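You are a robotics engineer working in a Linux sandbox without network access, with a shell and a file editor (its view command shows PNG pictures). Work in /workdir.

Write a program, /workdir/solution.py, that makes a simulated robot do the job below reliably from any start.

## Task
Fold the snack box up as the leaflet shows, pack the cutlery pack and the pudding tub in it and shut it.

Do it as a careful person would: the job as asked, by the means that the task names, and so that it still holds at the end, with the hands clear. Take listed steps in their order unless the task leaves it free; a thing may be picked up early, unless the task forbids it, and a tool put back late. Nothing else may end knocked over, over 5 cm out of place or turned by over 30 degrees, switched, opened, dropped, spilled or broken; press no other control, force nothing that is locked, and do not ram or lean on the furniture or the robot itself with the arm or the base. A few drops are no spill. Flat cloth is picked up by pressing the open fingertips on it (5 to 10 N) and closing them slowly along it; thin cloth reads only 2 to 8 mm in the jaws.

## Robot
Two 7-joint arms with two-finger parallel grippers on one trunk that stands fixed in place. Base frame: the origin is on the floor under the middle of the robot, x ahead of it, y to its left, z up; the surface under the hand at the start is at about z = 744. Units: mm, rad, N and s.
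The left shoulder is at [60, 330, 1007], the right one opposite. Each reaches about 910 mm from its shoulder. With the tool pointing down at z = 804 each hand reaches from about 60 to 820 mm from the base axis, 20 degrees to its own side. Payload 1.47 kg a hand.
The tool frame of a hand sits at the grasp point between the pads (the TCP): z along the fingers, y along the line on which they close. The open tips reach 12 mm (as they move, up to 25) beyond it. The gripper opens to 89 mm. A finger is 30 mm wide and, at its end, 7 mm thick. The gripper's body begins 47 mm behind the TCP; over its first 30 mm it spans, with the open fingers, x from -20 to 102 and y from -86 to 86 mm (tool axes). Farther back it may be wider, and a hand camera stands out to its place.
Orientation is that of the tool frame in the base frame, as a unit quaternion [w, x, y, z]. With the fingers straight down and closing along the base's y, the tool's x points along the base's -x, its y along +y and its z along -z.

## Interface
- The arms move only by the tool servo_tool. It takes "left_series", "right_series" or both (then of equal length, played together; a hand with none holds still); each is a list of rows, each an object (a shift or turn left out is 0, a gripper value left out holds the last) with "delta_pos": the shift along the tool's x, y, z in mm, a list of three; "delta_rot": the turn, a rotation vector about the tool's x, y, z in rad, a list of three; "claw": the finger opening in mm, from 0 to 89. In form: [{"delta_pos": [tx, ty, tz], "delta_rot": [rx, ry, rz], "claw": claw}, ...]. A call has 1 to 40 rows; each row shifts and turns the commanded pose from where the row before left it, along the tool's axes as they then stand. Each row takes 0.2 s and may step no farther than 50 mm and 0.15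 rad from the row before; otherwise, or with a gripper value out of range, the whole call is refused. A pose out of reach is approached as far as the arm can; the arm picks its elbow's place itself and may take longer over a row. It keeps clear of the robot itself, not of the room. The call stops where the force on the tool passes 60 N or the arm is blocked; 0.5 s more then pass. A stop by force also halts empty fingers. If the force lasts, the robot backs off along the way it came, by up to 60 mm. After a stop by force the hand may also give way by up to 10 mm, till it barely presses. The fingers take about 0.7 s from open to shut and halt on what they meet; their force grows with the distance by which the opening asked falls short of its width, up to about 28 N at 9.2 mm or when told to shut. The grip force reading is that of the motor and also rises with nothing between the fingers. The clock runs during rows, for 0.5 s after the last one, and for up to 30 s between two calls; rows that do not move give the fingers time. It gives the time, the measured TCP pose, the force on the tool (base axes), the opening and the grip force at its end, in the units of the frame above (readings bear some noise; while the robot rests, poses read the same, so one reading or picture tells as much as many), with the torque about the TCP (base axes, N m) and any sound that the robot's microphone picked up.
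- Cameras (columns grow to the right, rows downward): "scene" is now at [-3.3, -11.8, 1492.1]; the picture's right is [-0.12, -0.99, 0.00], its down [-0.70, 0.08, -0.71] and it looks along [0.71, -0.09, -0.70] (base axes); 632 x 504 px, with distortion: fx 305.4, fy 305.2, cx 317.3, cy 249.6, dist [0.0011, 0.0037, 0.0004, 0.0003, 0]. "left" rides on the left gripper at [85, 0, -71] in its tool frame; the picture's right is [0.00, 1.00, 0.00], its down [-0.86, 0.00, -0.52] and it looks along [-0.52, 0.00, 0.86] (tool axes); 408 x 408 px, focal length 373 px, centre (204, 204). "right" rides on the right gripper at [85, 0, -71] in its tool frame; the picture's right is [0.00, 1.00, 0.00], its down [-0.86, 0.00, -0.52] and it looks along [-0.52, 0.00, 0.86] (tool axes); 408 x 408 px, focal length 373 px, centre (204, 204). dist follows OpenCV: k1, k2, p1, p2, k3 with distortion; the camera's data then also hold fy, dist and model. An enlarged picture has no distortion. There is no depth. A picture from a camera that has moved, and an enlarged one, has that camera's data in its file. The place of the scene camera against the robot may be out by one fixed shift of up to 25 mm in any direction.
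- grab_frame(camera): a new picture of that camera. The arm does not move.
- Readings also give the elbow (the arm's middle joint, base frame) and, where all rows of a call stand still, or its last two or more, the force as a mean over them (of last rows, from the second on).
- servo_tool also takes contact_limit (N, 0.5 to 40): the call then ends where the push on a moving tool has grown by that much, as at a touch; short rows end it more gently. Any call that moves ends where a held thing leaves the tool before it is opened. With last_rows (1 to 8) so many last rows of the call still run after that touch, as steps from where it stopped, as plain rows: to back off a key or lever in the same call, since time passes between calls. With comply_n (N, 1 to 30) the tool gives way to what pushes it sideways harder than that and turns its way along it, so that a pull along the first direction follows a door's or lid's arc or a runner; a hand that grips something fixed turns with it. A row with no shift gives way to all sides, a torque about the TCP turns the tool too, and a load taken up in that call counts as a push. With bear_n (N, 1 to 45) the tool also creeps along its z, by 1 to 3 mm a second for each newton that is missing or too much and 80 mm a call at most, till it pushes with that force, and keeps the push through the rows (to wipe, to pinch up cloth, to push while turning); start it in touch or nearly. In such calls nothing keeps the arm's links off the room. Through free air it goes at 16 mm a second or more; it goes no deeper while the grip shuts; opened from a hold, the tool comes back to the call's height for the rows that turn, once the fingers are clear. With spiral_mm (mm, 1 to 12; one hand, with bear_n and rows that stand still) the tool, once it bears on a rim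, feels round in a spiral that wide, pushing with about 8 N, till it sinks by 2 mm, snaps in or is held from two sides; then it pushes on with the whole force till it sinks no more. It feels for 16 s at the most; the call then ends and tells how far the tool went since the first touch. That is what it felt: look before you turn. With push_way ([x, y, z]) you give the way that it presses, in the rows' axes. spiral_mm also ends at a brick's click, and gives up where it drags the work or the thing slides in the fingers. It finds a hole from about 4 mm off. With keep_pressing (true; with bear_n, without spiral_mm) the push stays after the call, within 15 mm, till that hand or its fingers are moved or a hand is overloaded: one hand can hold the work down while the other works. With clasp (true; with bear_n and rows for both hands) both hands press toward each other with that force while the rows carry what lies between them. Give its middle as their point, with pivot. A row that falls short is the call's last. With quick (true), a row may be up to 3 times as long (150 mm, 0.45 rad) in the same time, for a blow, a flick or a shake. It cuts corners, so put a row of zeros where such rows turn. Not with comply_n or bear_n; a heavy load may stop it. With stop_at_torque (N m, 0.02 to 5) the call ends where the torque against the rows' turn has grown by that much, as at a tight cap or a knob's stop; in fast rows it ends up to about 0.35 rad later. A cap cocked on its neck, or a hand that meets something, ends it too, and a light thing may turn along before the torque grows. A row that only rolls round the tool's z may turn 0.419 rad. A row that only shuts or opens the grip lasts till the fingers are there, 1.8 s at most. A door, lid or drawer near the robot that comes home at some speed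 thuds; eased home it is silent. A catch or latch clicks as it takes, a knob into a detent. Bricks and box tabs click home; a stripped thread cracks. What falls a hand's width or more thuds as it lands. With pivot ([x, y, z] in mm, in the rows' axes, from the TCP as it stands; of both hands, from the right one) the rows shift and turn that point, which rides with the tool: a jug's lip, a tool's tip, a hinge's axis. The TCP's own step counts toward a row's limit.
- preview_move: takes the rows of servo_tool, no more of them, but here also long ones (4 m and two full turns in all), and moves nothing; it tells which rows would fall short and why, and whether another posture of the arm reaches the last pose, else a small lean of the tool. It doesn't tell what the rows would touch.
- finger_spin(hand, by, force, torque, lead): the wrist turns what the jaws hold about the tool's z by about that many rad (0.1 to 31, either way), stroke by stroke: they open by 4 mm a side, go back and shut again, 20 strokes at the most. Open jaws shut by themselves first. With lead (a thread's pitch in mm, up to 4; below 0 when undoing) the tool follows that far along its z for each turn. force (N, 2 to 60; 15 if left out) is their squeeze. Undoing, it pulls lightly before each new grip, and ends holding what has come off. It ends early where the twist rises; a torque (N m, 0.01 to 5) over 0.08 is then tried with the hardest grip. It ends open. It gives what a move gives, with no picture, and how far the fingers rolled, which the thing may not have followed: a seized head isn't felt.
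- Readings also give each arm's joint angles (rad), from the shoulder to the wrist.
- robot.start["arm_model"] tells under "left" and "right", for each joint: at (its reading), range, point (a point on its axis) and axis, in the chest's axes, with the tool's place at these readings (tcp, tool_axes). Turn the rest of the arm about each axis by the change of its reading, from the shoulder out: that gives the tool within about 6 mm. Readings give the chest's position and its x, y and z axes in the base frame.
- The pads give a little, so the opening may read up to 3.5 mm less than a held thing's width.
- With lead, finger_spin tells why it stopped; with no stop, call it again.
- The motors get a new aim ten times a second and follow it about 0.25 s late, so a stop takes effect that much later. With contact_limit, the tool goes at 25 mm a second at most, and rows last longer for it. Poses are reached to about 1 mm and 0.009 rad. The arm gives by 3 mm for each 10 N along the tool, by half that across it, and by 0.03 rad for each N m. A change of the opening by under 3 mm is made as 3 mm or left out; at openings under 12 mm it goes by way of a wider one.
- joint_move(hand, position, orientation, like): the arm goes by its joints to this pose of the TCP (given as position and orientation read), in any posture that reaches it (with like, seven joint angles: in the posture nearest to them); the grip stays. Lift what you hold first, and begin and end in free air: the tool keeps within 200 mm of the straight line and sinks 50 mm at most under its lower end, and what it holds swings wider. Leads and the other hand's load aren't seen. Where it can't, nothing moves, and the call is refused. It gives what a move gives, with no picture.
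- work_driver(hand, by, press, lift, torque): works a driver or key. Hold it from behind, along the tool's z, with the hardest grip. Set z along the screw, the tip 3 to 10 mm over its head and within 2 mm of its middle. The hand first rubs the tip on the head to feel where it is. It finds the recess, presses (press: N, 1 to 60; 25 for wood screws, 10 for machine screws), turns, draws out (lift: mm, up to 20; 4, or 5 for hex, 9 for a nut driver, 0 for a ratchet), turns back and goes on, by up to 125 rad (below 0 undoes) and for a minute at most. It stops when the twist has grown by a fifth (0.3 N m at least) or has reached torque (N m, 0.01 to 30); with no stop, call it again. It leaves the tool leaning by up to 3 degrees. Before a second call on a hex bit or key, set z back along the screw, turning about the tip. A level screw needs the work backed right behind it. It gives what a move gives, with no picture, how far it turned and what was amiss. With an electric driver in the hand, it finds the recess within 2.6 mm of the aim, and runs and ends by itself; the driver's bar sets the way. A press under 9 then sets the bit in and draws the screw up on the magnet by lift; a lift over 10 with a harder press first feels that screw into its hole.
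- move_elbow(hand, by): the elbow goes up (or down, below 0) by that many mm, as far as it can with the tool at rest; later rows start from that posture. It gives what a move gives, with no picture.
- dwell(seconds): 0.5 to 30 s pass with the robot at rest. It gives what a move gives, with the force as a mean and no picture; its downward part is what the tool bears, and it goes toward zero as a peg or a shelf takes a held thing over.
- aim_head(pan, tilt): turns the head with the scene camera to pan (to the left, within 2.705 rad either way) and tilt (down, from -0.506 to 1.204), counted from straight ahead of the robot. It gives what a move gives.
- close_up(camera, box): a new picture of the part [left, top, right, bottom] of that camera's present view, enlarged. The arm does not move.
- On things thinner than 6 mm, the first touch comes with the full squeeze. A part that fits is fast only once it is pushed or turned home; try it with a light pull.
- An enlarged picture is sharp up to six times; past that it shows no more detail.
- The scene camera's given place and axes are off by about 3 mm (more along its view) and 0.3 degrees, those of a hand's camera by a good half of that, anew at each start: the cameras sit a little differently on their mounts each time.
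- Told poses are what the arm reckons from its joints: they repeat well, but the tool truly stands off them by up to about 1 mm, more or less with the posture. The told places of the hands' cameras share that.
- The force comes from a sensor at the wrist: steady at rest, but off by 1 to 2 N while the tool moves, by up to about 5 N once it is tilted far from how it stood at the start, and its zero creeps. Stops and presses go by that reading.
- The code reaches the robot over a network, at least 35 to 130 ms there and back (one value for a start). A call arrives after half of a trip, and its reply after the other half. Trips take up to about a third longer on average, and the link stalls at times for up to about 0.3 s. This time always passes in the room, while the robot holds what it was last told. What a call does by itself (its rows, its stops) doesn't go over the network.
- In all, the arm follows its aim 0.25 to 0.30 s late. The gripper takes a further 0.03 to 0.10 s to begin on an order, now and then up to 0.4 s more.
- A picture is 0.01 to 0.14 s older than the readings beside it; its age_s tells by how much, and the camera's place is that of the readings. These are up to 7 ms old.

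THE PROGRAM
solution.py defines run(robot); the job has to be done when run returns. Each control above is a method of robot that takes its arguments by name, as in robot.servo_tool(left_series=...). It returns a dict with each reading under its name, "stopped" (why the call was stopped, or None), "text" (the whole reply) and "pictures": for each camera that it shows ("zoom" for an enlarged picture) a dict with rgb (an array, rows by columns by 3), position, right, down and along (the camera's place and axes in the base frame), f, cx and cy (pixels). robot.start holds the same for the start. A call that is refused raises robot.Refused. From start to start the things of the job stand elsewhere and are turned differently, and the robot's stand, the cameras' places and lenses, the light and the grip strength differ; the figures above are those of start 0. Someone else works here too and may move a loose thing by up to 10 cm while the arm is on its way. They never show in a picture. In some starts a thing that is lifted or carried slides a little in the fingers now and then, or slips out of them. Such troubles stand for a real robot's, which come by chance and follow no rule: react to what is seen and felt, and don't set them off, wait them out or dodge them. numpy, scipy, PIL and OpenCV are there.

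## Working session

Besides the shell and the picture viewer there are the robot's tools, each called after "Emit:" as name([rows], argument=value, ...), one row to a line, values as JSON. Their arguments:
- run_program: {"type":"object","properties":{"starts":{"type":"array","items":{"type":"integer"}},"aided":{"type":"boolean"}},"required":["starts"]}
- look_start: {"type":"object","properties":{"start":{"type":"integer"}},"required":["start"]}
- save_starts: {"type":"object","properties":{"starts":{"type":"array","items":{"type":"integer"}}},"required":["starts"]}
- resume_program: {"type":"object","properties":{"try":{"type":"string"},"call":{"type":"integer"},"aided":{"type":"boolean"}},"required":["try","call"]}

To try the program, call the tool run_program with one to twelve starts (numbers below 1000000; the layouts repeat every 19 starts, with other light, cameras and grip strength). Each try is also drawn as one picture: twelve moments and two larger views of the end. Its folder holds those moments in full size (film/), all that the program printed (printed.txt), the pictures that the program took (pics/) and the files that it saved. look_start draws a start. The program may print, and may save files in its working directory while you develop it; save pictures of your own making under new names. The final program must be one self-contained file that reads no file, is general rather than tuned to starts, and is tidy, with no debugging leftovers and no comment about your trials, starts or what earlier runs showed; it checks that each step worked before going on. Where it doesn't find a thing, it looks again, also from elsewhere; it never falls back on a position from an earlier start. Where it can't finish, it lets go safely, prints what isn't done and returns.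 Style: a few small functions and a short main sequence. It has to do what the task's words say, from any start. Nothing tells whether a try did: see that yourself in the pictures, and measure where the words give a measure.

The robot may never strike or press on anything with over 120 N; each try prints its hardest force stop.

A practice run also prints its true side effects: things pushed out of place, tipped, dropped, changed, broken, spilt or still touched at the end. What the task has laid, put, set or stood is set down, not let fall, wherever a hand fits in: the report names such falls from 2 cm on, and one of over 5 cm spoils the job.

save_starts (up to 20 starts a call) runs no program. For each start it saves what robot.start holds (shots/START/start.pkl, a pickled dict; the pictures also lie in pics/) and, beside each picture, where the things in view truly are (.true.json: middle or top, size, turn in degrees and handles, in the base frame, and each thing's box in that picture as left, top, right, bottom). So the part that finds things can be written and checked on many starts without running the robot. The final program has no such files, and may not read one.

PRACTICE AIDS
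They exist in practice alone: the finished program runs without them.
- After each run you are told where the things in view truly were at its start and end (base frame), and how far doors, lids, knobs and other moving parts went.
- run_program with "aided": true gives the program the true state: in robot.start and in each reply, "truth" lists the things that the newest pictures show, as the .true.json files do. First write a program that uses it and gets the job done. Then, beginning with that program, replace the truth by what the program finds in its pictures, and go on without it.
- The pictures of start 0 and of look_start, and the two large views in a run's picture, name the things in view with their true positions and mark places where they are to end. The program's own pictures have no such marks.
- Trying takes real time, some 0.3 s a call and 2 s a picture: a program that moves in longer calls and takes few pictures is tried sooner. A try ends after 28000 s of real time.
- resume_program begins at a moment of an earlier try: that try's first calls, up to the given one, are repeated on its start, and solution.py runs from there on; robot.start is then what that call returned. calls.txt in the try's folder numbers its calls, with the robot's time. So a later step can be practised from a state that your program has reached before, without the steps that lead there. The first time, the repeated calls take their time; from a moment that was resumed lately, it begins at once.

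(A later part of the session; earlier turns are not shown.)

```bash
cd /workdir && for d in runs/140_*; do echo $d; grep '^R\|!!' $d/log.txt; done
```

```text
runs/140_start212
R  |55.6>55.4/0.0 |55.4>55.4/0.1 |55.2>54.8/0.3 |55.0>54.8/0.1 |54.8>54.8/0.1 |54.6>54.8/0.1 |54.4>54.1/0.4 |54.2>54.5/0.8 |54.0>54.5/0.4 |53.8>54.1/0.8 |53.6>54.1/0.1 |53.4>52.8/0.1 |53.2>52.8/0.0
R  |32.6>32.7/0.1 |32.4>32.7/0.0 |32.2>32.7/0.0 |32.0>32.0/0.9 |31.8>32.0/0.3 |31.6>32.0/0.1 |31.4>31.7/1.7 |31.2>32.0/1.0 |31.0>31.7/2.2 |30.8>31.7/2.4 |30.6>31.7/2.5 |30.4>30.0/0.0 |30.2>30.0/0.0 |30.0>30.0/0.1
runs/140_start218
R  |55.6>55.5/0.2 |55.4>55.5/0.0 |55.2>55.5/0.1 |55.0>54.8/0.5 |54.8>54.8/0.6 |54.6>55.2/0.4 |54.4>54.5/1.0 |54.2>53.5/0.3 |54.0>53.5/0.1 |53.8>53.5/0.0 |53.6>53.5/0.1
R  |32.6>32.5/0.0 |32.4>32.5/0.1 |32.2>32.5/0.1 |32.0>32.5/0.1 |31.8>32.0/1.2 |31.6>32.0/0.5 |31.4>32.0/2.0 |31.2>32.0/0.7 |31.0>32.0/2.0 |30.8>31.5/2.4 |30.6>31.5/2.6 |30.4>31.5/2.8 |30.2>31.5/5.0 |30.0>31.5/5.7 |29.8>31.5/5.6 |29.6>31.5/5.4 |29.4>31.5/5.4 |29.2>31.5/5.7 |29.0>31.5/5.7 |28.8>31.5/7.8 |28.6>31.5/7.9 |28.4>31.5/8.0 |28.2>31.5/8.1 |28.0>30.5/6.5 |27.8>30.5/6.5 |27.6>30.5/8.1 |27.4>30.5/7.7 |27.2>30.5/8.2 |27.0>30.5/10.6
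runs/140_start52
R  |55.6>55.5/0.3 |55.4>55.5/0.1 |55.2>55.2/1.0 |55.0>55.2/0.5 |54.8>55.2/0.5 |54.6>54.9/1.1 |54.4>53.9/0.1 |54.2>53.9/0.1 |54.0>53.9/0.1
R  |32.6>32.9/0.0 |32.4>32.9/0.0 |32.2>31.9/0.5 |32.0>31.9/0.1 |31.8>31.9/0.1 |31.6>31.9/0.1 |31.4>31.6/1.9 |31.2>31.9/0.9 |31.0>31.6/1.7 |30.8>31.6/2.1 |30.6>31.6/2.5 |30.4>31.6/3.5 |30.2>31.6/6.3 |30.0>31.6/6.4 |29.8>31.6/6.5 |29.6>31.6/6.3 |29.4>31.6/6.4 |29.2>31.6/6.3 |29.0>31.6/7.5 |28.8>31.6/7.6 |28.6>31.3/10.0 |28.4>31.3/10.0 |28.2>31.3/10.9 |28.0>31.3/10.8 |27.8>31.3/12.8 |27.6>31.3/12.9 |27.4>31.3/12.9 |27.2>31.3/13.9 |27.0>31.3/13.3
```

```bash
cd /workdir && ls && cat src/g_packing.py && cat extra.py && cat dev.py && cat build.sh
```

```text
att.py
build.sh
col.py
crit.txt
dev.py
dev_survey.py
dr.sh
dur.sh
ed.py
extra.py
extra5.py
f_roundwing.py
fake.py
final136.py
fitc.py
fmap.pkl
fmap.py
gm.py
goals.txt
kin.py
l.sh
lay.pkl
lay.py
lay19.pkl
ld.py
lg.sh
lib0.py
lib1.py
lib1_good.py
lib1_old.py
log.txt
m.png
m0.png
m1.png
main.py
marks.pkl
mk.sh
mont.py
need.py
p.py
pics
pk.py
pr.sh
push.py
rect.py
routes.pkl
runs
s.sh
seg.sh
shots
solution.py
src
src076
src115
src124
src130
src131
src133
src135
start0
sub.py
t1.py
t10.py
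t11.py
t12.py
t13.py
t14.py
t15.py
t16.py
t17.py
t18.py
t19.py
t2.py
t20.py
t21.py
t22.py
t23.py
t24.py
t25.py
t26.py
t27.py
t3.py
t4.py
t5.py
t6.py
t7.py
t8.py
t9.py
top.py


# ---------------------------------------------------------------- packing

Thing = namedtuple("Thing", "name mark mark_size mark_gaps height width squeeze berth way_in way_out")
PACK = Thing("cutlery pack", blue_lettering, (8, 121), 16, 17, 32, 0.6, berth=((0, -11, 10), 0),
             way_in=((-15, 95), (0, 65), (0, 0)), way_out=((0, 60), (-15, 110)))
TUB = Thing("pudding tub", orange_lid, (55, 55), 2, 36, 54, 1.2, berth=((0, -4, 14), -90),
            way_in=((-20, 105), (-12, 80), (-12, 13), (-5, 2), (3, 2), (0, 0)), way_out=((-13, 50), (-43, 120)))
BOARD, TUB_PITCH = 8, 28
TRAY_HOLD = tip_at((97, -15, WALL + CARD), 7, 25, camera=0, spot=(-15, 0))


def search_table(arms, eyes, thing):
    """Goes over the table in enlarged pictures, again with the hands elsewhere if they hide the thing."""
    for raised in (False, True):
        for side in SIDES:
            high = arms.to_base(side, shifted(arms.parking(side), u=-100, v=-30, z=120))
            arms.take_posture(side, high if raised else ASIDE[side])
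        for u, v in itertools.product((-350, -550, -150, 300), (130, -70, 330)):
            found = eyes.spot(thing, arms.frame[0] + arms.frame[1] @ vec(u, v, 0), 190, BOARD + thing.height)
            if found:
                return found
    raise Setback(f"the {thing.name} is not in view")


def grip_on(arms, side, thing, top, direction):
    """The pose that grips a thing low down and across its width, and how far the hand leans along the thing."""
    to_shoulder = (SHOULDER[side] - top)[:2]
    distance, box_distance = np.linalg.norm(to_shoulder), np.linalg.norm((SHOULDER[side] - arms.frame[0])[:2])
    if thing is TUB:
        pitch, roll, point, skew = TUB_PITCH, 0, top - vec(4, 0, 24), -120 * side * (distance < 500)
    else:
        lean, skew = lean_to_reach(distance), wrap(direction - bearing(to_shoulder), 180)
        pitch, roll = max(lean * cos(skew), lean_to_reach(box_distance)), lean * sin(skew)
        point = top - Z * min(11.5, 15 - 20 * abs(sin(roll)) - 12 * sin(pitch))
    pose = turned(tip_at(point, pitch, roll, claw=thing.width), top, Z, bearing(to_shoulder) + skew)
    return arms.to_box(side, pose), pitch


def berth_of(thing, pitch):
    point, heading = thing.berth
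    return turned(tip_at(point, pitch, claw=thing.width), point, Z, heading)


def squeeze(arms, side):
    """The grip force, as a mean of three readings."""
    forces = []
    for _ in range(3):
        arms.wait(0.5)
        forces.append(arms.reading(side, "grasp_force"))
    return np.mean(forces)


def grip_lightly(arms, side, thing):
    """Shuts the jaws a little farther each time, until they just bear on a thing that a firm grip would crush."""
    for claw in thing.width + np.arange(3, -4, -0.2):
        arms.play({side: [shifted(arms.aim[side], claw=opening) for opening in (claw + 4, claw)]})
        if arms.reading(side, "grasp_force") > 0.2 and squeeze(arms, side) > thing.squeeze:
            return
    raise Setback(f"the {thing.name} is not in the jaws")


def beside_box(pose):
    return shifted(pose, u=max(0, 290 - pose.p[0]))


def pick_up(arms, eyes, thing):
    """Finds a thing, measures it again from above and grips it; gives the hand and its lean."""
    found = search_table(arms, eyes, thing)
    side = RIGHT if (found[0] - arms.frame[0]) @ arms.frame[1][:, 0] > 0 else LEFT
    grip, pitch = grip_on(arms, side, thing, *found)
    wide = thing.width + 32
    arms.take_posture(-side, ASIDE[-side])
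    arms.park(side)
    arms.approach(side, beside_box(shifted(grip, z=170, claw=wide)), shifted(grip, z=170, claw=wide))
    found = find_mark(eyes.picture(NAME[side]), eyes.palette, thing, found[0][2])
    require(found, f"the {thing.name} is not under the hand")
    grip, pitch = grip_on(arms, side, thing, *found)
    arms.approach(side, shifted(grip, z=thing.height + 8, claw=wide))
    if arms.feel_way(side, shifted(grip, claw=wide)):
        require(arms.pose(side).p[2] < grip.p[2] + 4, f"a finger landed on the {thing.name}")
        arms.move(side, shifted(arms.pose(side), z=3, claw=wide))
    grip_lightly(arms, side, thing)
    return side, pitch


def place_in_box(arms, eyes, thing):
    """Where a thing lies in the tray (u, v), or None."""
    found = eyes.spot(thing, arms.frame[0], 130, CARD + thing.height)
    if found:
        u, v, _ = (found[0] - arms.frame[0]) @ arms.frame[1]
        if abs(u) < 85 and abs(v) < 52:
            return u, v
    return None


def carry_in(arms, eyes, side, thing, berth):
    way_in = [shifted(berth, v=v, z=z) for v, z in thing.way_in]
    lifted = shifted(arms.pose(side), z=45, claw=berth.claw)
    arms.move(side, lifted, step=15)
    arms.move(side, beside_box(lifted), shifted(berth, u=270, v=-50, z=45), step=20)
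    eyes.look()
    require(squeeze(arms, side) > 0.2, f"the {thing.name} slipped out")
    arms.move(side, shifted(way_in[0], u=200, v=-20), way_in[0], step=20)
    arms.feel_way(side, *way_in[1:])
    require(arms.pose(side).p[2] < berth.p[2] + 8, f"the {thing.name} is caught on the way in")


def put_back(arms, side, grip):
    clear, lifted = shifted(arms.pose(side), z=110 - arms.pose(side).p[2], claw=grip.claw), shifted(grip, z=45)
    arms.move(side, clear, beside_box(clear), beside_box(lifted), lifted, step=20)
    arms.feel_way(side, grip)


def pack(arms, eyes, thing):
    """Sets a thing down in the tray, or back where it lay if it does not go in."""
    if place_in_box(arms, eyes, thing):
        return
    side, pitch = pick_up(arms, eyes, thing)
    grip, free = arms.aim[side], thing.width * 1.27
    berth = shifted(berth_of(thing, pitch), claw=grip.claw)
    try:
        carry_in(arms, eyes, side, thing, berth)
    except Setback:
        if squeeze(arms, side) > 0.2:
            put_back(arms, side, arms.to_box(side, grip))
        raise
    arms.grip(side, free)
    way_out = [shifted(berth, v=v, z=z, claw=free) for v, z in thing.way_out]
    arms.move(side, *way_out, shifted(way_out[-1], u=270, v=-20), step=25)
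    for side in SIDES:
        arms.park(side)
    eyes.look()
    require(place_in_box(arms, eyes, thing), f"the {thing.name} is not seen in the box")


def make_room(arms, eyes):
    """Pushes the cutlery pack to the back wall, so that the tub fits in front of it."""
    path = [tip_at((8, v, 11), 12, lean, camera=0, spot=(15, 0)) for v, lean in ((-41, -3), (-10, 0), (14, 11))]
    arms.press(LEFT, TRAY_HOLD, 8)
    arms.approach(RIGHT, shifted(path[0], u=200, z=130), shifted(path[0], z=110), shifted(path[0], z=60))
    arms.feel_way(RIGHT, path[0])
    require(arms.pose(RIGHT).p[2] < path[0].p[2] + 4, "there is no gap in front of the cutlery pack")
    arms.feel_way(RIGHT, *path[1:])
    arms.park(RIGHT, path[1], shifted(path[1], z=110), shifted(path[0], u=200, z=130))
    arms.lift_off(LEFT)
    eyes.look()
    place = place_in_box(arms, eyes, PACK)
    require(place and place[1] > 28, "the cutlery pack is not at the back")
BACK = 3.1
def griptest(arms, eyes):
    arms.frame = box_frame({**eyes.box,'yaw':-95}); side=LEFT
    for thing, top_ask in ((TUB, 55.6), (PACK, 32.6)):
        found = search_table(arms, eyes, thing); arms.park(side)
        eyes.close_up(found[0]+60*vec(X,Y,-X,-Y)); T=arms.robot.T[thing.name]
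        top=vec(*T['centre'][:2],found[0][2]); z0=T['centre'][2]
        grip, pitch = grip_on(arms, side, thing, top, T['yaw']); wide = thing.width + 32
        arms.approach(side, shifted(grip, z=100, claw=wide),shifted(grip, z=45, claw=wide)); arms.move(side, shifted(grip, claw=wide),step=8)
        o=''; felt=lost=0
        for c in (14, 9): arms.grip(side, top_ask + c)
        for ask in np.arange(top_ask,top_ask-5.7,-.2):
            arms.grip(side, ask + BACK); arms.grip(side, ask)
            c=' CRACK' if arms.readings.get('heard') else ''
            f=squeeze(arms,side); w=arms.pose(side).claw
            o+=' |%.1f>%.1f/%.1f%s'%(ask,w,f,c)
            felt+=f>.4; lost=(lost+1)*(f<.25)
            if felt>1 and lost>2: break
        log('R',o); arms.grip(side, wide); arms.move(side,shifted(grip,z=150,claw=wide))
squeeze=_sq
STEPS=STEPS[:2]+(('g',griptest),)


# ================= DEV
import pickle, base64, traceback, sys, builtins
def unit(v): return v / np.linalg.norm(v)
_L = open('log.txt', 'w')
def log(*a): _L.write(' '.join(map(str, a)) + '\n'); _L.flush()
def print(*a): builtins.print(*a); log('!!', str(a[0]).split(': ', 1)[-1][:50])
TN = {'front wall': 'front', 'back wall': 'back', 'lid': 'lid', 'tuck flap': 'flap'}
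for _s in SIDES:
    for _a, _b in (('outer wall', 'outer'), ('wall top', 'top'), ('inner wall', 'inner'), ('front ear', 'front ear'), ('back ear', 'back ear'), ('lid wing', 'wing')):
        TN[NAME[_s] + ' ' + _a] = (_b, _s)
def short(k): return k if isinstance(k, str) else NAME[k[1]][0].upper() + ''.join(w[0] for w in k[0].split())
class Spy:
    def __init__(s, r, n=0): s.r = r; s.start = r.start; s.Refused = r.Refused; s.n = n; s.T = {}; s.t = 0
    def __getattr__(s, name):
        def f(**k):
            s.n += 1; s.z = s.__dict__.get('z', 0) + (name == 'close_up'); o = getattr(s.r, name)(**k); s.t = o.get('t', s.t)
            if 'truth' in o: s.T = {t['name'].replace('snack box ', ''): t for t in o['truth']}
            if o.get('stopped') and 'contact_limit' not in k: log('  stop#%d' % s.n, where(), o['stopped'][:90], *([np.round(o['left_joint angles'], 1), np.round(o['left_elbow'])] if 'left hand): the arm' in o['stopped'] else []))
            if o.get('heard'): log('  heard#%d' % s.n, where(), o['heard'].replace('click, click', 'CC'), [round(o[h + '_wrist_force'][2]) for h in NAME.values()])
            return o
        return f
def where():
    f = sys._getframe(2)
    while f.f_code.co_name in vars(Arms): f = f.f_back
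    return f'{f.f_code.co_name}+{f.f_lineno - f.f_code.co_firstlineno}'
def true_place(T):
    K = {'front wall': (0, -58.5), 'back wall': (0, 58.5), 'left outer wall': (-100.85, 0), 'right outer wall': (100.85, 0)}
    b = T['snack box']; a = [(0, 0)]; w = [b['centre'][:2]]
    for n, k in K.items():
        if n in T:
            u = (vec(*T[n]['pivot']) - b['centre']) @ rot(Z, b['yaw'])
            a.append((abs(k[0]) * np.sign(u[0]), k[1])); w.append(T[n]['pivot'][:2])
    if len(a) < 2: return vec(*b['centre'][:2], b['yaw'])
    a = np.array(a) @ [1, 1j]; w = np.array(w) @ [1, 1j]
    e = np.sum((w - w.mean()) * np.conj(a - a.mean())); e /= abs(e); o = w.mean() - e * a.mean()
    return vec(o.real, o.imag, math.degrees(np.angle(e)))
def report(e):
    T = e.robot.T
    if T and e.box['inner', LEFT] > 80 and 'tuck flap' not in T: e.close_up(outlines(e.box)['flap']); T = e.robot.T = {**T, **e.robot.T}
    o = '  box %.0f %.0f %.1f' % tuple(place_of(e.box))
    if 'snack box' in T: o += ' err %.1f %.1f %.1f z%.1f' % (*wrap(place_of(e.box) - true_place(T)), e.box['z'] + .75 - T['snack box']['centre'][2])
    for n, k in TN.items():
        t = T.get(n, {}).get('now')
        if k in e.loose or (t is not None and abs(t - e.box[k]) > 4): o += ' %s=%.0f' % (short(k), e.box[k]) + ('/%.0f' % t if t is not None else '')
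    if o[:18] != SAID.get('o', '')[:18] or '=' in o and o[-12:] != SAID['o'][-12:]: log(o)
    SAID['o'] = o
_look = Eyes.look
LOOKS = []
def look(s, *a, **k):
    b = dict(s.box); r = _look(s, *a, **k); report(s)
    LOOKS.append((s.robot.z, b, a, list(s.loose), dict(s.bias), s.robot.T)); pickle.dump(LOOKS, open('looks.pkl', 'wb')); return r
Eyes.look = look
_glance = Eyes.glance
def glance(s, *a):
    r = _glance(s, *a)
    if 'straight' in where(): log('  back %.1f' % r['back'], s.robot.T.get('back wall', {}).get('now'))
    return r
Eyes.glance = glance
_route = route
def route(eyes, b): r = _route(eyes, b); log('  route to', b.round(), len(r), choose_notches(eyes, r)[1][:, 1], (clearance(eyes) < 8).sum()); return r
_pib = place_in_box
def place_in_box(a, e, t):
    r = _pib(a, e, t); T = e.robot.T.get(t.name)
    if r or T: log('  in box', r and np.round(r), T and np.round((T['centre'] - a.frame[0]) @ a.frame[1]), T and round(wrap(T['yaw'] - e.box['yaw'], 180)))
    return r
_la = lid_angle
def lid_angle(a, e): r = _la(a, e); log('  lid seen', r, e.robot.T.get('lid', {}).get('now')); return r
SAID = {}
def peek(tag='', pic=False):
    a, e = CUR
    if pic: e.close_up(box_frame(e.box)[0] + 170 * vec(X, Y, -X * .7, -Y, Z))
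    o = '   ' + str(tag)
    for s in SIDES: o += ' %s F%s' % (NAME[s][0], ','.join('%.1f' % x for x in a.force(s)))
    for n, k in TN.items():
        t = e.robot.T.get(n, {}).get('now')
        if t is not None and abs(t - SAID.get(k, 0)) > 1.9: SAID[k] = t; o += ' %s=%.0f' % (short(k), t)
    log(o)
_call = Arms.call; VERBOSE = (); PICS = HPICS = ()
def call(s, tool, **k):
    r = _call(s, tool, **k); w = where()
    if 'left_elbow' in s.readings and hasattr(CUR[1], 'table'):
        t = CUR[1].table[:, :2]; a, b = map(np.array, sorted(t[np.argsort(-t[:, 1])[:2]].tolist())); u = unit(b - a)
        g = round((s.readings['left_elbow'][:2] - a) @ vec(u[1], -u[0])); G = SAID.setdefault('gap', {}); G[w] = min(G.get(w, 999), g)
    if tool == 'joint_move' and 'J' in VERBOSE: log('  J', k['hand'], np.round(k['like'], 1), np.round(s.readings[k['hand'] + '_joint angles'], 1), s.readings[k['hand'] + '_elbow'])
    if w.split('+')[0] in VERBOSE or w in VERBOSE:
        o = '#%d +%s' % (s.robot.n, w.split('+')[1])
        for h in SIDES:
            if NAME[h] + '_series' in k:
                p = s.pose(h); o += ' %s@%s' % (NAME[h][0], ','.join('%.1f' % x for x in p.p + p.R[:, 2] * (math.sqrt(55 ** 2 - (p.claw / 2 - 9) ** 2) - 29.8)))
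                o += ' w%.1f/%.0fN' % (p.claw, s.reading(h, 'grasp_force'))
                if w in HPICS: CUR[1].picture(NAME[h])
        if 'E' in VERBOSE: o += ' E%s J%s' % (np.round(s.reading(LEFT, 'elbow')), np.round(s.reading(LEFT, 'joint angles'), 1))
        peek(o, w in PICS)
    return r
Arms.call = call
_play = Arms.play
def play(s, series, **k):
    want = {h: p[-1] for h, p in series.items()}; r = _play(s, series, **k)
    if r and 'fell short' in r:
        for h in want: log('  short#%d' % s.robot.n, where(), np.round(s.to_box(h, want[h]).p), np.round(s.pose(h).p), np.round(s.reading(h, 'joint angles'), 1), np.round(s.reading(h, 'elbow')), np.round(s.force(h)), s.readings['text'][:150].split('\n')[0])
    return r
Arms.play = play
_gl = grip_lightly
def grip_lightly(a, side, t):
    _gl(a, side, t); log('  grip %.1f>%.1f' % (a.aim[side].claw, a.pose(side).claw), np.round(SAID.pop('sq', [])[-5:], 1), 'Fz %.2f' % a.force(side)[2]); SAID['t'] = t
_sq = squeeze
def squeeze(a, side):
    r = _sq(a, side); SAID.setdefault('sq', []).append(r)
    if 'grip_l' not in where():
        o = '  squeeze %.2f Fz %.2f' % (r, a.force(side)[2])
        if a.robot.T:
            CUR[1].picture(NAME[side]); T = a.robot.T.get(SAID['t'].name); p = a.measured(side)
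            if T: o += ' at %s' % np.round((T['centre'] - p.p) @ a.frame[1])
        log(o)
    return r
SHIFT = 0
def noop(a, e): pass
STEPS = STEPS[:2] + (("-", noop),) + STEPS[2:]
RESUME = None; UNTIL = 99
def run(robot):
    global CUR
    first = 0; spy = Spy(robot); arms = Arms(spy, AHEAD); eyes = Eyes(spy, arms); CUR = arms, eyes
    def plain(o): return {k: (type(v).__name__, vars(v)) if isinstance(v, (View, Palette)) else v for k, v in vars(o).items() if k not in ('robot', 'arms')}
    if RESUME:
        import zlib
        first, spy.n, arms.frame, d = pickle.loads(zlib.decompress(base64.b64decode(RESUME)))
        first += SHIFT
        for k, v in d.items():
            if k in ('scene', 'palette'): o = object.__new__(globals()[v[0]]); vars(o).update(v[1]); v = o
            setattr(eyes, k, v)
        if 'size' in eyes.bias:
            q = eyes.biased(eyes.box, 1); eyes.bias.update(zip('xyz', eyes.scene.position + (box_frame(q)[0] - eyes.scene.position) / q['size'] - box_frame(eyes.box)[0])); del eyes.bias['size']
    for i, step in list(enumerate(STEPS))[first:UNTIL + 1]:
        log('#%d t=%.0f [%d] %s' % (spy.n, spy.t, i, step[0]))
        if i:
            import zlib
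            d = plain(eyes); d['scene'] = ('View', {**d['scene'][1], 'rgb': np.zeros(eyes.scene.rgb.shape, np.uint8)})
            d['depth'] = d['depth'].round(); d['room'] = d['room'].round()
            open('state%d.txt' % i, 'wb').write(base64.b64encode(zlib.compress(pickle.dumps((i, spy.n, arms.frame, d)))))
        try: ok = attempt(arms, eyes, *step)
        except Exception: log(traceback.format_exc()[-500:]); return
        if i in (4,): report(eyes); log('  bias', {k: round(float(v), 1) for k, v in eyes.bias.items()})
        if not ok: log('GAVE UP'); return
    log('END #%d t=%.0f' % (spy.n, spy.t), *['%s=%d' % x for x in sorted(SAID.get('gap', {}).items(), key=lambda x: x[1])[:3]])
# usage: build.sh UNTIL [RUN STEP]   (extra.py appended if present)
cat src/[a-y]_*.py dev.py > solution.py
echo "UNTIL = ${1:-99}" >> solution.py
if [ -n "$2" ]; then echo "RESUME = '$(cat runs/$2/state$3.txt)'" >> solution.py; grep "\[$3\]" runs/$2/log.txt; fi
[ -f extra.py ] && cat extra.py >> solution.py
python3 -m pyflakes solution.py 2>/dev/null | grep undefined; python3 -c "import solution"
```

```bash
cd /workdir && cat src/c_rig.py && cat src/d_eyes.py && cat src/i_main.py
```

```text
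# ---------------------------------------------------------------- moving

SHOULDER = {side: vec(60, -330 * side, 1007) for side in SIDES}
WRIST = 225
PARK = tip_at((290, -40, 200), out=15, camera=90, claw=30)


def lean_and_roll(R, side):
    """Splits tool axes into a lean and a camera bearing that never crosses the wrist's end stop."""
    axis = np.cross(-Z, R[:, 2])
    size = np.linalg.norm(axis)
    lean = axis * math.degrees(math.atan2(size, -R[2, 2])) / max(size, 1e-9)
    return vec(*lean[:2], 35 * side + wrap(bearing(rot(lean, -1) @ R[:, 0]) - 35 * side))


def between(side, start, goal, step, turn):
    """Evenly spaced poses from start to goal, at most step mm and turn degrees apart."""
    a, b = lean_and_roll(start.R, side), lean_and_roll(goal.R, side)
    swing = np.linalg.norm((b - a)[:2]) + abs(b[2] - a[2])
    count = math.ceil(max(np.linalg.norm(goal.p - start.p) / step, swing / turn, 1))
    for share in np.arange(1, count + 1) / count:
        *lean, roll = a + (b - a) * share
        yield Pose(start.p + (goal.p - start.p) * share, rot(vec(*lean, 0), 1) @ upright(roll), goal.claw)


def servo_row(start, goal):
    return {"delta_pos": (start.R.T @ (goal.p - start.p)).tolist(),
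            "delta_rot": turn_between(start.R, goal.R).tolist(), "claw": float(goal.claw)}


class Arms:
    """Both arms. Poses and forces are given in the box frame, mirrored for the left hand."""

    def __init__(self, robot, frame):
        self.robot, self.frame, self.readings, self.clicks = robot, frame, robot.start, 0
        self.aim = {side: self.measured(side) for side in SIDES}

    def call(self, tool, **arguments):
        self.readings = getattr(self.robot, tool)(**arguments)
        self.clicks += str(self.readings.get("heard")).count("click")
        return self.readings["stopped"]

    def reading(self, side, name):
        return self.readings[f"{NAME[side]}_{name}"]

    def measured(self, side):
        R = Rotation.from_quat(np.roll(self.reading(side, "orientation"), -1)).as_matrix()
        return Pose(vec(*self.reading(side, "position")), R, np.clip(self.reading(side, "gripper_width"), 0, 89))

    def to_base(self, side, pose):
        axes = self.frame[1] * vec(side, 1, 1)
        return Pose(self.frame[0] + axes @ pose.p, axes @ pose.R * vec(1, side, 1), pose.claw)

    def to_box(self, side, pose):
        axes = (self.frame[1] * vec(side, 1, 1)).T
        return Pose(axes @ (pose.p - self.frame[0]), axes @ pose.R * vec(1, side, 1), pose.claw)

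    def pose(self, side):
        return self.to_box(side, self.measured(side))

    def force(self, side):
        return vec(*self.reading(side, "wrist_force")) @ self.frame[1] * vec(side, 1, 1)

    def upper_arm(self, side):
        """Points that enclose the arm from the shoulder to the elbow."""
        corners = vec(*itertools.product((-100, 100), repeat=3))
        return np.vstack([SHOULDER[side] + corners, self.reading(side, "elbow") + corners])

    def play(self, series, **options):
        """Plays equally long lists of base-frame poses; tells whether a touch ended them."""
        while all(series.values()):
            rows = {f"{NAME[side]}_series": list(map(servo_row, [self.aim[side], *poses], poses[:40]))
                    for side, poses in series.items()}
            stopped = self.call("servo_tool", **rows, **options)
            if stopped:
                self.aim = {side: self.measured(side) for side in SIDES}
                return stopped
            self.aim.update({side: poses[:40][-1] for side, poses in series.items()})
            series = {side: poses[40:] for side, poses in series.items()}
        for side in series:
            if np.linalg.norm(self.measured(side).p - self.aim[side].p) > 25:
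                self.aim[side] = self.measured(side)
                return f"the {NAME[side]} hand fell short"
        return None

    def waypoints(self, side, goals, step, turn):
        return [pose for a, b in zip([self.aim[side], *goals], goals) for pose in between(side, a, b, step, turn)]

    def move(self, side, *path, step=40, turn=8):
        """Moves one hand through the poses; goes on after card has sprung off the fingers or the arm has lagged."""
        goals, other = [self.to_base(side, pose) for pose in path], self.aim[-side]
        for _ in range(3):
            goals = self.waypoints(side, goals, step, turn)
            stopped = self.play({side: goals})
            if not stopped:
                return
            if "left the tool" in stopped:
                self.play({-side: [other]})
                goals = goals[int(re.search(r"\d+|$", stopped).group() or 1) - 1:]
            elif "fell short" in stopped and np.linalg.norm(goals[-1].p - self.aim[side].p) < 90:
                goals = goals[-1:]
            else:
                break
        raise Setback(stopped)

    def approach(self, side, *path):
        """Moves through free air and takes out the error that is left at the end."""
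        self.move(side, *path, path[-1])
        self.aim[side] = self.measured(side)

    def grip(self, side, claw):
        self.play({side: [self.aim[side]._replace(claw=claw)]})
        return self.reading(side, "gripper_width")

    def wait(self, seconds):
        self.call("dwell", seconds=seconds)

    def parking(self, side):
        """A pose beside the box, not so near the robot that the elbow would stick out behind."""
        pose = self.to_base(side, PARK)
        return self.to_box(side, shifted(pose, max(0, 410 - pose.p[0])))

    def park(self, side, *path):
        self.move(side, *path, self.parking(side))
        self.rest(side)

    def rest(self, side):
        """Takes the posture from which the folds begin; reaching far, the left elbow is tucked in lest it swing out."""
        pose = self.to_base(side, self.parking(side))
        reach = np.linalg.norm((drawn_back(pose, WRIST).p - SHOULDER[side])[:2])
        self.take_posture(side, pose, tuck=np.interp(reach, (460, 540), (0, 35)) if side == LEFT else 0)

    def take_posture(self, side, goal, tuck=0):
        """Goes to a base-frame pose by the joints, and ends with the elbow up."""
        ahead = bearing(drawn_back(goal, WRIST).p - SHOULDER[side])
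        roll = side * (ahead - lean_and_roll(goal.R, side)[2])
        like = np.radians([side * ahead + tuck, 10, -tuck, 120, tuck / 2, 50, roll])
        stopped = self.call("joint_move", hand=NAME[side], position=goal.p.tolist(), like=like.tolist(),
                            orientation=np.roll(Rotation.from_matrix(goal.R).as_quat(), 1).tolist())
        self.aim[side] = self.measured(side)
        require(not stopped, stopped)

    def feel_way(self, side, *path, step=4):
        """Moves slowly through the poses; tells whether the hand met something on the way."""
        goals = [self.to_base(side, pose) for pose in path]
        return self.play({side: self.waypoints(side, goals, step, 2)}, contact_limit=5)

    def press(self, side, pose, force, done=lambda: False):
        """Lowers the fingertips onto a pose until they bear straight down with about that force."""
        self.approach(side, shifted(pose, u=15, z=60), shifted(pose, z=14))
        zero, offset = self.force(side), vec(0, 0, 3)
        while self.pose(side).p[2] > pose.p[2] - 8 and offset[2] > -45:
            self.move(side, shifted(pose, *offset), step=4)
            error = self.force(side) - zero - force * Z
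            if error[2] > -0.15 * force or done():
                return
            offset += np.clip(0.5 * error, -4, 4)
        raise Setback("there was nothing to press on")

    def lift_off(self, side):
        clear = shifted(self.pose(side), z=12, claw=self.aim[side].claw)
        self.move(side, clear, step=6)
        self.park(side, shifted(clear, u=30, z=100))

    def let_go(self):
        """Frees both hands from whatever they touch and parks them, as far as the arms can."""
        self.aim = {side: self.measured(side) for side in SIDES}
        for side in SIDES:
            with suppress(Setback, self.robot.Refused):
                self.grip(side, min(self.aim[side].claw + 14, 89))
                self.move(side, drawn_back(self.pose(side), 70), step=10)
        for side in SIDES:
            with suppress(self.robot.Refused):
                self.call("move_elbow", hand=NAME[side], by=100)
            with suppress(Setback, self.robot.Refused):
                here = self.pose(side)
                self.move(side, shifted(here, z=max(0, PARK.p[2] - here.p[2])), self.parking(side))
            with suppress(Setback, self.robot.Refused):
                self.rest(side)


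# ---------------------------------------------------------------- keeping track

class Eyes:
    """Keeps track of the table, and of the place and the creases of the box."""

    def __init__(self, robot, arms):
        self.robot, self.arms = robot, arms
        self.box, self.bias, self.loose = None, dict.fromkeys((*PLACE, "z"), 0), []
        self.as_found = None

    def picture(self, camera):
        return View(self.robot.grab_frame(camera=camera)["pictures"][camera])

    def close_up(self, points):
        pixels, size = self.scene.project(points), vec(*self.scene.rgb.shape[1::-1])
        corners = [*np.clip(pixels.min(0) - 12, 0, size - 40), *np.clip(pixels.max(0) + 12, 40, size)]
        return View(self.robot.close_up(camera="scene", box=list(map(int, corners)))["pictures"]["zoom"])

    def survey(self, z):
        """Finds the table and the flat blank; tells whether the blank was in plain view."""
        view = self.scene = self.picture("scene")
        self.palette = Palette(view, view.cover([WORKSPACE]) > 0)
        evidence = self.palette.evidence(view)
        self.table = table_outline(view, evidence, z)
        evidence *= view.cover([self.table])
        self.box = self.fit(find_blank(view, evidence, z), view, evidence)
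        self.map_table()
        return cv2.mean(evidence, view.cover(outlines(self.box).values()))[0] > 0.5

    def map_table(self):
        """Maps how far each spot of the table is from its edge and from things other than the box."""
        view = self.picture("scene")
        evidence, in_table = self.palette.evidence(view), view.cover([self.table])
        box = view.cover(outlines(self.biased(self.box, 1)).values())
        clutter = (evidence > 0.3) & ~cv2.dilate(box, None, iterations=3)
        self.backdrop = cv2.erode(in_table & ~clutter, None, iterations=2)
        taken = in_table & (evidence > -0.5) & ~(box & (evidence > 0.1)) & ~view.cover(map(self.arms.upper_arm, SIDES))
        self.depth = signed_distance(floor_plan([self.table]))
        self.room = -signed_distance(opened(view.from_above(taken, self.table[0, 2]), 5))

    def fit(self, box, view, evidence, creases=(), **steps):
        smooth = cv2.GaussianBlur(evidence, (0, 0), 2)

        def score(state):
            return overlap(state, view, smooth)

        for crease in creases:
            trials = [{**box, crease: angle} for angle in range(0, 111, 10)]
            box = max(trials, key=lambda state: score(state) - 2 * abs(state[crease] - 90))
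        return climb(score, box, {"x": 16, "y": 16, "yaw": 6, **steps, **dict.fromkeys(self.loose, 12)})

    def scene_evidence(self):
        flat = {**self.box, **dict.fromkeys(PANELS, 0)}
        view = self.close_up(np.vstack([*outlines(flat).values(), *outlines(self.box).values()]))
        pixels = np.dstack(np.indices(view.rgb.shape[:2])[::-1])
        backdrop = self.scene.from_above(self.backdrop, 0, view.on_level(pixels, 0)[..., :2])
        return view, self.palette.evidence(view) * backdrop

    def hand_evidence(self, side):
        view = self.picture(NAME[side])
        card = view.rgb[view.cover(outlines(self.box).values()) > 0]
        view.rgb /= np.exp(np.insert(np.median(self.palette.tint(card), 0) - self.palette.tints[2], 1, 0))
        return view, self.palette.evidence(view)

    def biased(self, box, sign):
        return {key: value + sign * self.bias.get(key, 0) for key, value in box.items()}

    def glance(self, *creases):
        return self.biased(self.fit(self.biased(self.box, 1), *self.scene_evidence(), creases), -1)

    def look(self, *creases):
        """Measures the box anew with the scene camera, searching widely for the creases just folded."""
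        self.loose += [crease for crease in creases if crease not in self.loose]
        for _ in range(4):
            before, self.box = self.box, self.glance(*creases)
            if (np.abs(place_of(self.box) - place_of(before)) < (10, 10, 3)).all():
                break
        self.arms.frame = box_frame(self.box)
        return self.box

    def check(self, *creases):
        """Looks at a box that a hand has lined up; a shift within the camera's error is not believed."""
        place = place_of(self.box)
        if (np.abs(place_of(self.look(*creases)) - place) < (5, 5, 1.5)).all():
            self.box.update(zip(PLACE, place))
            self.arms.frame = box_frame(self.box)
        return self.box

    def settle(self, angle, *creases):
        """Notes creases whose angle is known, so that they are no longer fitted."""
        self.box.update(dict.fromkeys(creases, angle))
        self.loose = [crease for crease in self.loose if crease not in creases]

    def spot(self, thing, around, reach, height):
        """Looks for a thing whose top is that high over the table in one part of the scene."""
        shift = vec(self.bias["x"], self.bias["y"], self.bias["z"])
        view = self.close_up(around + shift + reach * vec(X, Y, -X, -Y))
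        found = find_mark(view, self.palette, thing, self.box["z"] + height + shift[2])
        if found and cv2.pointPolygonTest(self.table[:, :2].copy(), tuple(found[0][:2]), False) > 0:
            return found[0] - shift, found[1]
        return None


# ---------------------------------------------------------------- the job

STEPS = (
    ("find the blank", survey),
    ("find the table's height", feel_table),
    ("raise the front wall", fold_front_wall),
    ("slide the blank within easy reach", bring_in_reach),
    ("break the back crease", start_back_wall),
    ("raise the back wall", fold_back_wall),
    ("slide the blank in front of the robot", tow),
    ("turn the left ears in", raise_side, LEFT),
    ("turn the right ears in", raise_side, RIGHT),
    ("lock the right wall", roll_side, RIGHT),
    ("lock the left wall", roll_side, LEFT),
    ("pack the cutlery pack", pack, PACK),
    ("make room for the tub", make_room),
    ("pack the pudding tub", pack, TUB),
    ("fold the tuck flap", fold_flap),
    ("fold the right wing", fold_wing, RIGHT),
    ("fold the left wing", fold_wing, LEFT),
    ("shut the lid", shut_lid),
)


def attempt(arms, eyes, name, step, *details):
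    """Tries a step up to five times, letting go and looking again after each setback."""
    for earlier in range(5):
        try:
            if earlier and eyes.box:
                eyes.look()
            step(arms, eyes, *details)
            return True
        except (Setback, arms.robot.Refused) as setback:
            print(f"Trying to {name}: {setback}.")
            arms.let_go()
    return False


def run(robot):
    arms = Arms(robot, AHEAD)
    eyes = Eyes(robot, arms)
    for index, step in enumerate(STEPS):
        if not attempt(arms, eyes, *step):
            print("Not done:", ", ".join(name for name, *_ in STEPS[index:]))
            return
    print("The snack box is folded, packed and shut.")
```

```bash
cd /workdir && ls runs | tail -20; grep -h '^R' runs/140_*/log.txt | cut -c1-420; cat src/b_vision.py | sed -n '/def orange_lid/,$p'; cat s.sh; cat sub.py
```

```text
136_start209
137_start210
137_start211
137_start212
137_start213
137_start214
137_start215
137_start216
137_start217
137_start218
138_start212
139_start109
139_start212
139_start218
139_start39
139_start96
139_start98
140_start212
140_start218
140_start52
R  |55.6>55.4/0.0 |55.4>55.4/0.1 |55.2>54.8/0.3 |55.0>54.8/0.1 |54.8>54.8/0.1 |54.6>54.8/0.1 |54.4>54.1/0.4 |54.2>54.5/0.8 |54.0>54.5/0.4 |53.8>54.1/0.8 |53.6>54.1/0.1 |53.4>52.8/0.1 |53.2>52.8/0.0
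R  |32.6>32.7/0.1 |32.4>32.7/0.0 |32.2>32.7/0.0 |32.0>32.0/0.9 |31.8>32.0/0.3 |31.6>32.0/0.1 |31.4>31.7/1.7 |31.2>32.0/1.0 |31.0>31.7/2.2 |30.8>31.7/2.4 |30.6>31.7/2.5 |30.4>30.0/0.0 |30.2>30.0/0.0 |30.0>30.0/0.1
R  |55.6>55.5/0.2 |55.4>55.5/0.0 |55.2>55.5/0.1 |55.0>54.8/0.5 |54.8>54.8/0.6 |54.6>55.2/0.4 |54.4>54.5/1.0 |54.2>53.5/0.3 |54.0>53.5/0.1 |53.8>53.5/0.0 |53.6>53.5/0.1
R  |32.6>32.5/0.0 |32.4>32.5/0.1 |32.2>32.5/0.1 |32.0>32.5/0.1 |31.8>32.0/1.2 |31.6>32.0/0.5 |31.4>32.0/2.0 |31.2>32.0/0.7 |31.0>32.0/2.0 |30.8>31.5/2.4 |30.6>31.5/2.6 |30.4>31.5/2.8 |30.2>31.5/5.0 |30.0>31.5/5.7 |29.8>31.5/5.6 |29.6>31.5/5.4 |29.4>31.5/5.4 |29.2>31.5/5.7 |29.0>31.5/5.7 |28.8>31.5/7.8 |28.6>31.5/7.9 |28.4>31.5/8.0 |28.2>31.5/8.1 |28.0>30.5/6.5 |27.8>30.5/6.5 |27.6>30.5/8.1 |27.4>30.5/7.7 |27.2>30.5/8
R  |55.6>55.5/0.3 |55.4>55.5/0.1 |55.2>55.2/1.0 |55.0>55.2/0.5 |54.8>55.2/0.5 |54.6>54.9/1.1 |54.4>53.9/0.1 |54.2>53.9/0.1 |54.0>53.9/0.1
R  |32.6>32.9/0.0 |32.4>32.9/0.0 |32.2>31.9/0.5 |32.0>31.9/0.1 |31.8>31.9/0.1 |31.6>31.9/0.1 |31.4>31.6/1.9 |31.2>31.9/0.9 |31.0>31.6/1.7 |30.8>31.6/2.1 |30.6>31.6/2.5 |30.4>31.6/3.5 |30.2>31.6/6.3 |30.0>31.6/6.4 |29.8>31.6/6.5 |29.6>31.6/6.3 |29.4>31.6/6.4 |29.2>31.6/6.3 |29.0>31.6/7.5 |28.8>31.6/7.6 |28.6>31.3/10.0 |28.4>31.3/10.0 |28.2>31.3/10.9 |28.0>31.3/10.8 |27.8>31.3/12.8 |27.6>31.3/12.9 |27.4>31.3/12.9 |27.2
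def orange_lid(view, palette, kernel):
    """How clearly each pixel is redder than the card."""
    return (palette.tint(view.rgb)[..., 0] - palette.tints[2, 0]) / 0.22


def find_mark(view, palette, thing, z):
    """The middle and the bearing of the mark on top of a thing, or None."""
    def square(size):
        return np.ones((1 + 2 * int(size / 2 * view.focal / (view.position[2] - z)),) * 2, np.uint8)

    clarity, best = thing.mark(view, palette, square(9)), (9, None)
    for level in (0.7, 1, 1.4):
        mask = opened(clarity > level, 2)
        for blob in blobs(cv2.dilate(mask, square(thing.mark_gaps)), 100):
            points = view.on_level(np.argwhere(blob * mask)[:, ::-1], z)[:, :2].astype(np.float32)
            middle, size, angle = cv2.minAreaRect(points)
            misfit = np.abs(vec(min(size), 2 * cv2.minEnclosingCircle(points)[1]) - thing.mark_size).max()
            if misfit < best[0]:
                best = misfit, (vec(*middle, z), angle + 90 * (size[0] < size[1]))
    return best[1]
N=${1:-$(ls runs | tail -1 | cut -d_ -f1)}; for d in runs/${N}_*; do echo "== $d"; awk '/^#/{h=$1 $3} /!!|short#|stop#|END|GAVE|Error|lid seen|heard.*(thud|crack)/{ if($0 !~ /left the tool/) print h, substr($0,1,150)}' $d/log.txt; done
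def sub(f,a,b):
    import glob; f=glob.glob(f'src/{f}_*.py')[0] if len(f)==1 else f
    s=open(f).read(); assert s.count(a)==1,(s.count(a),a); open(f,'w').write(s.replace(a,b))
def redef(f,name,text):
    import glob,re; f=glob.glob(f'src/{f}_*.py')[0] if len(f)==1 else f
    s=open(f).read(); m=re.search(r'^( *)def %s\(.*\n((\1 .*|)\n)*'%name,s,re.M); old=m.group().rstrip('\n')
    open(f,'w').write(s.replace(old,text.strip('\n')))
```

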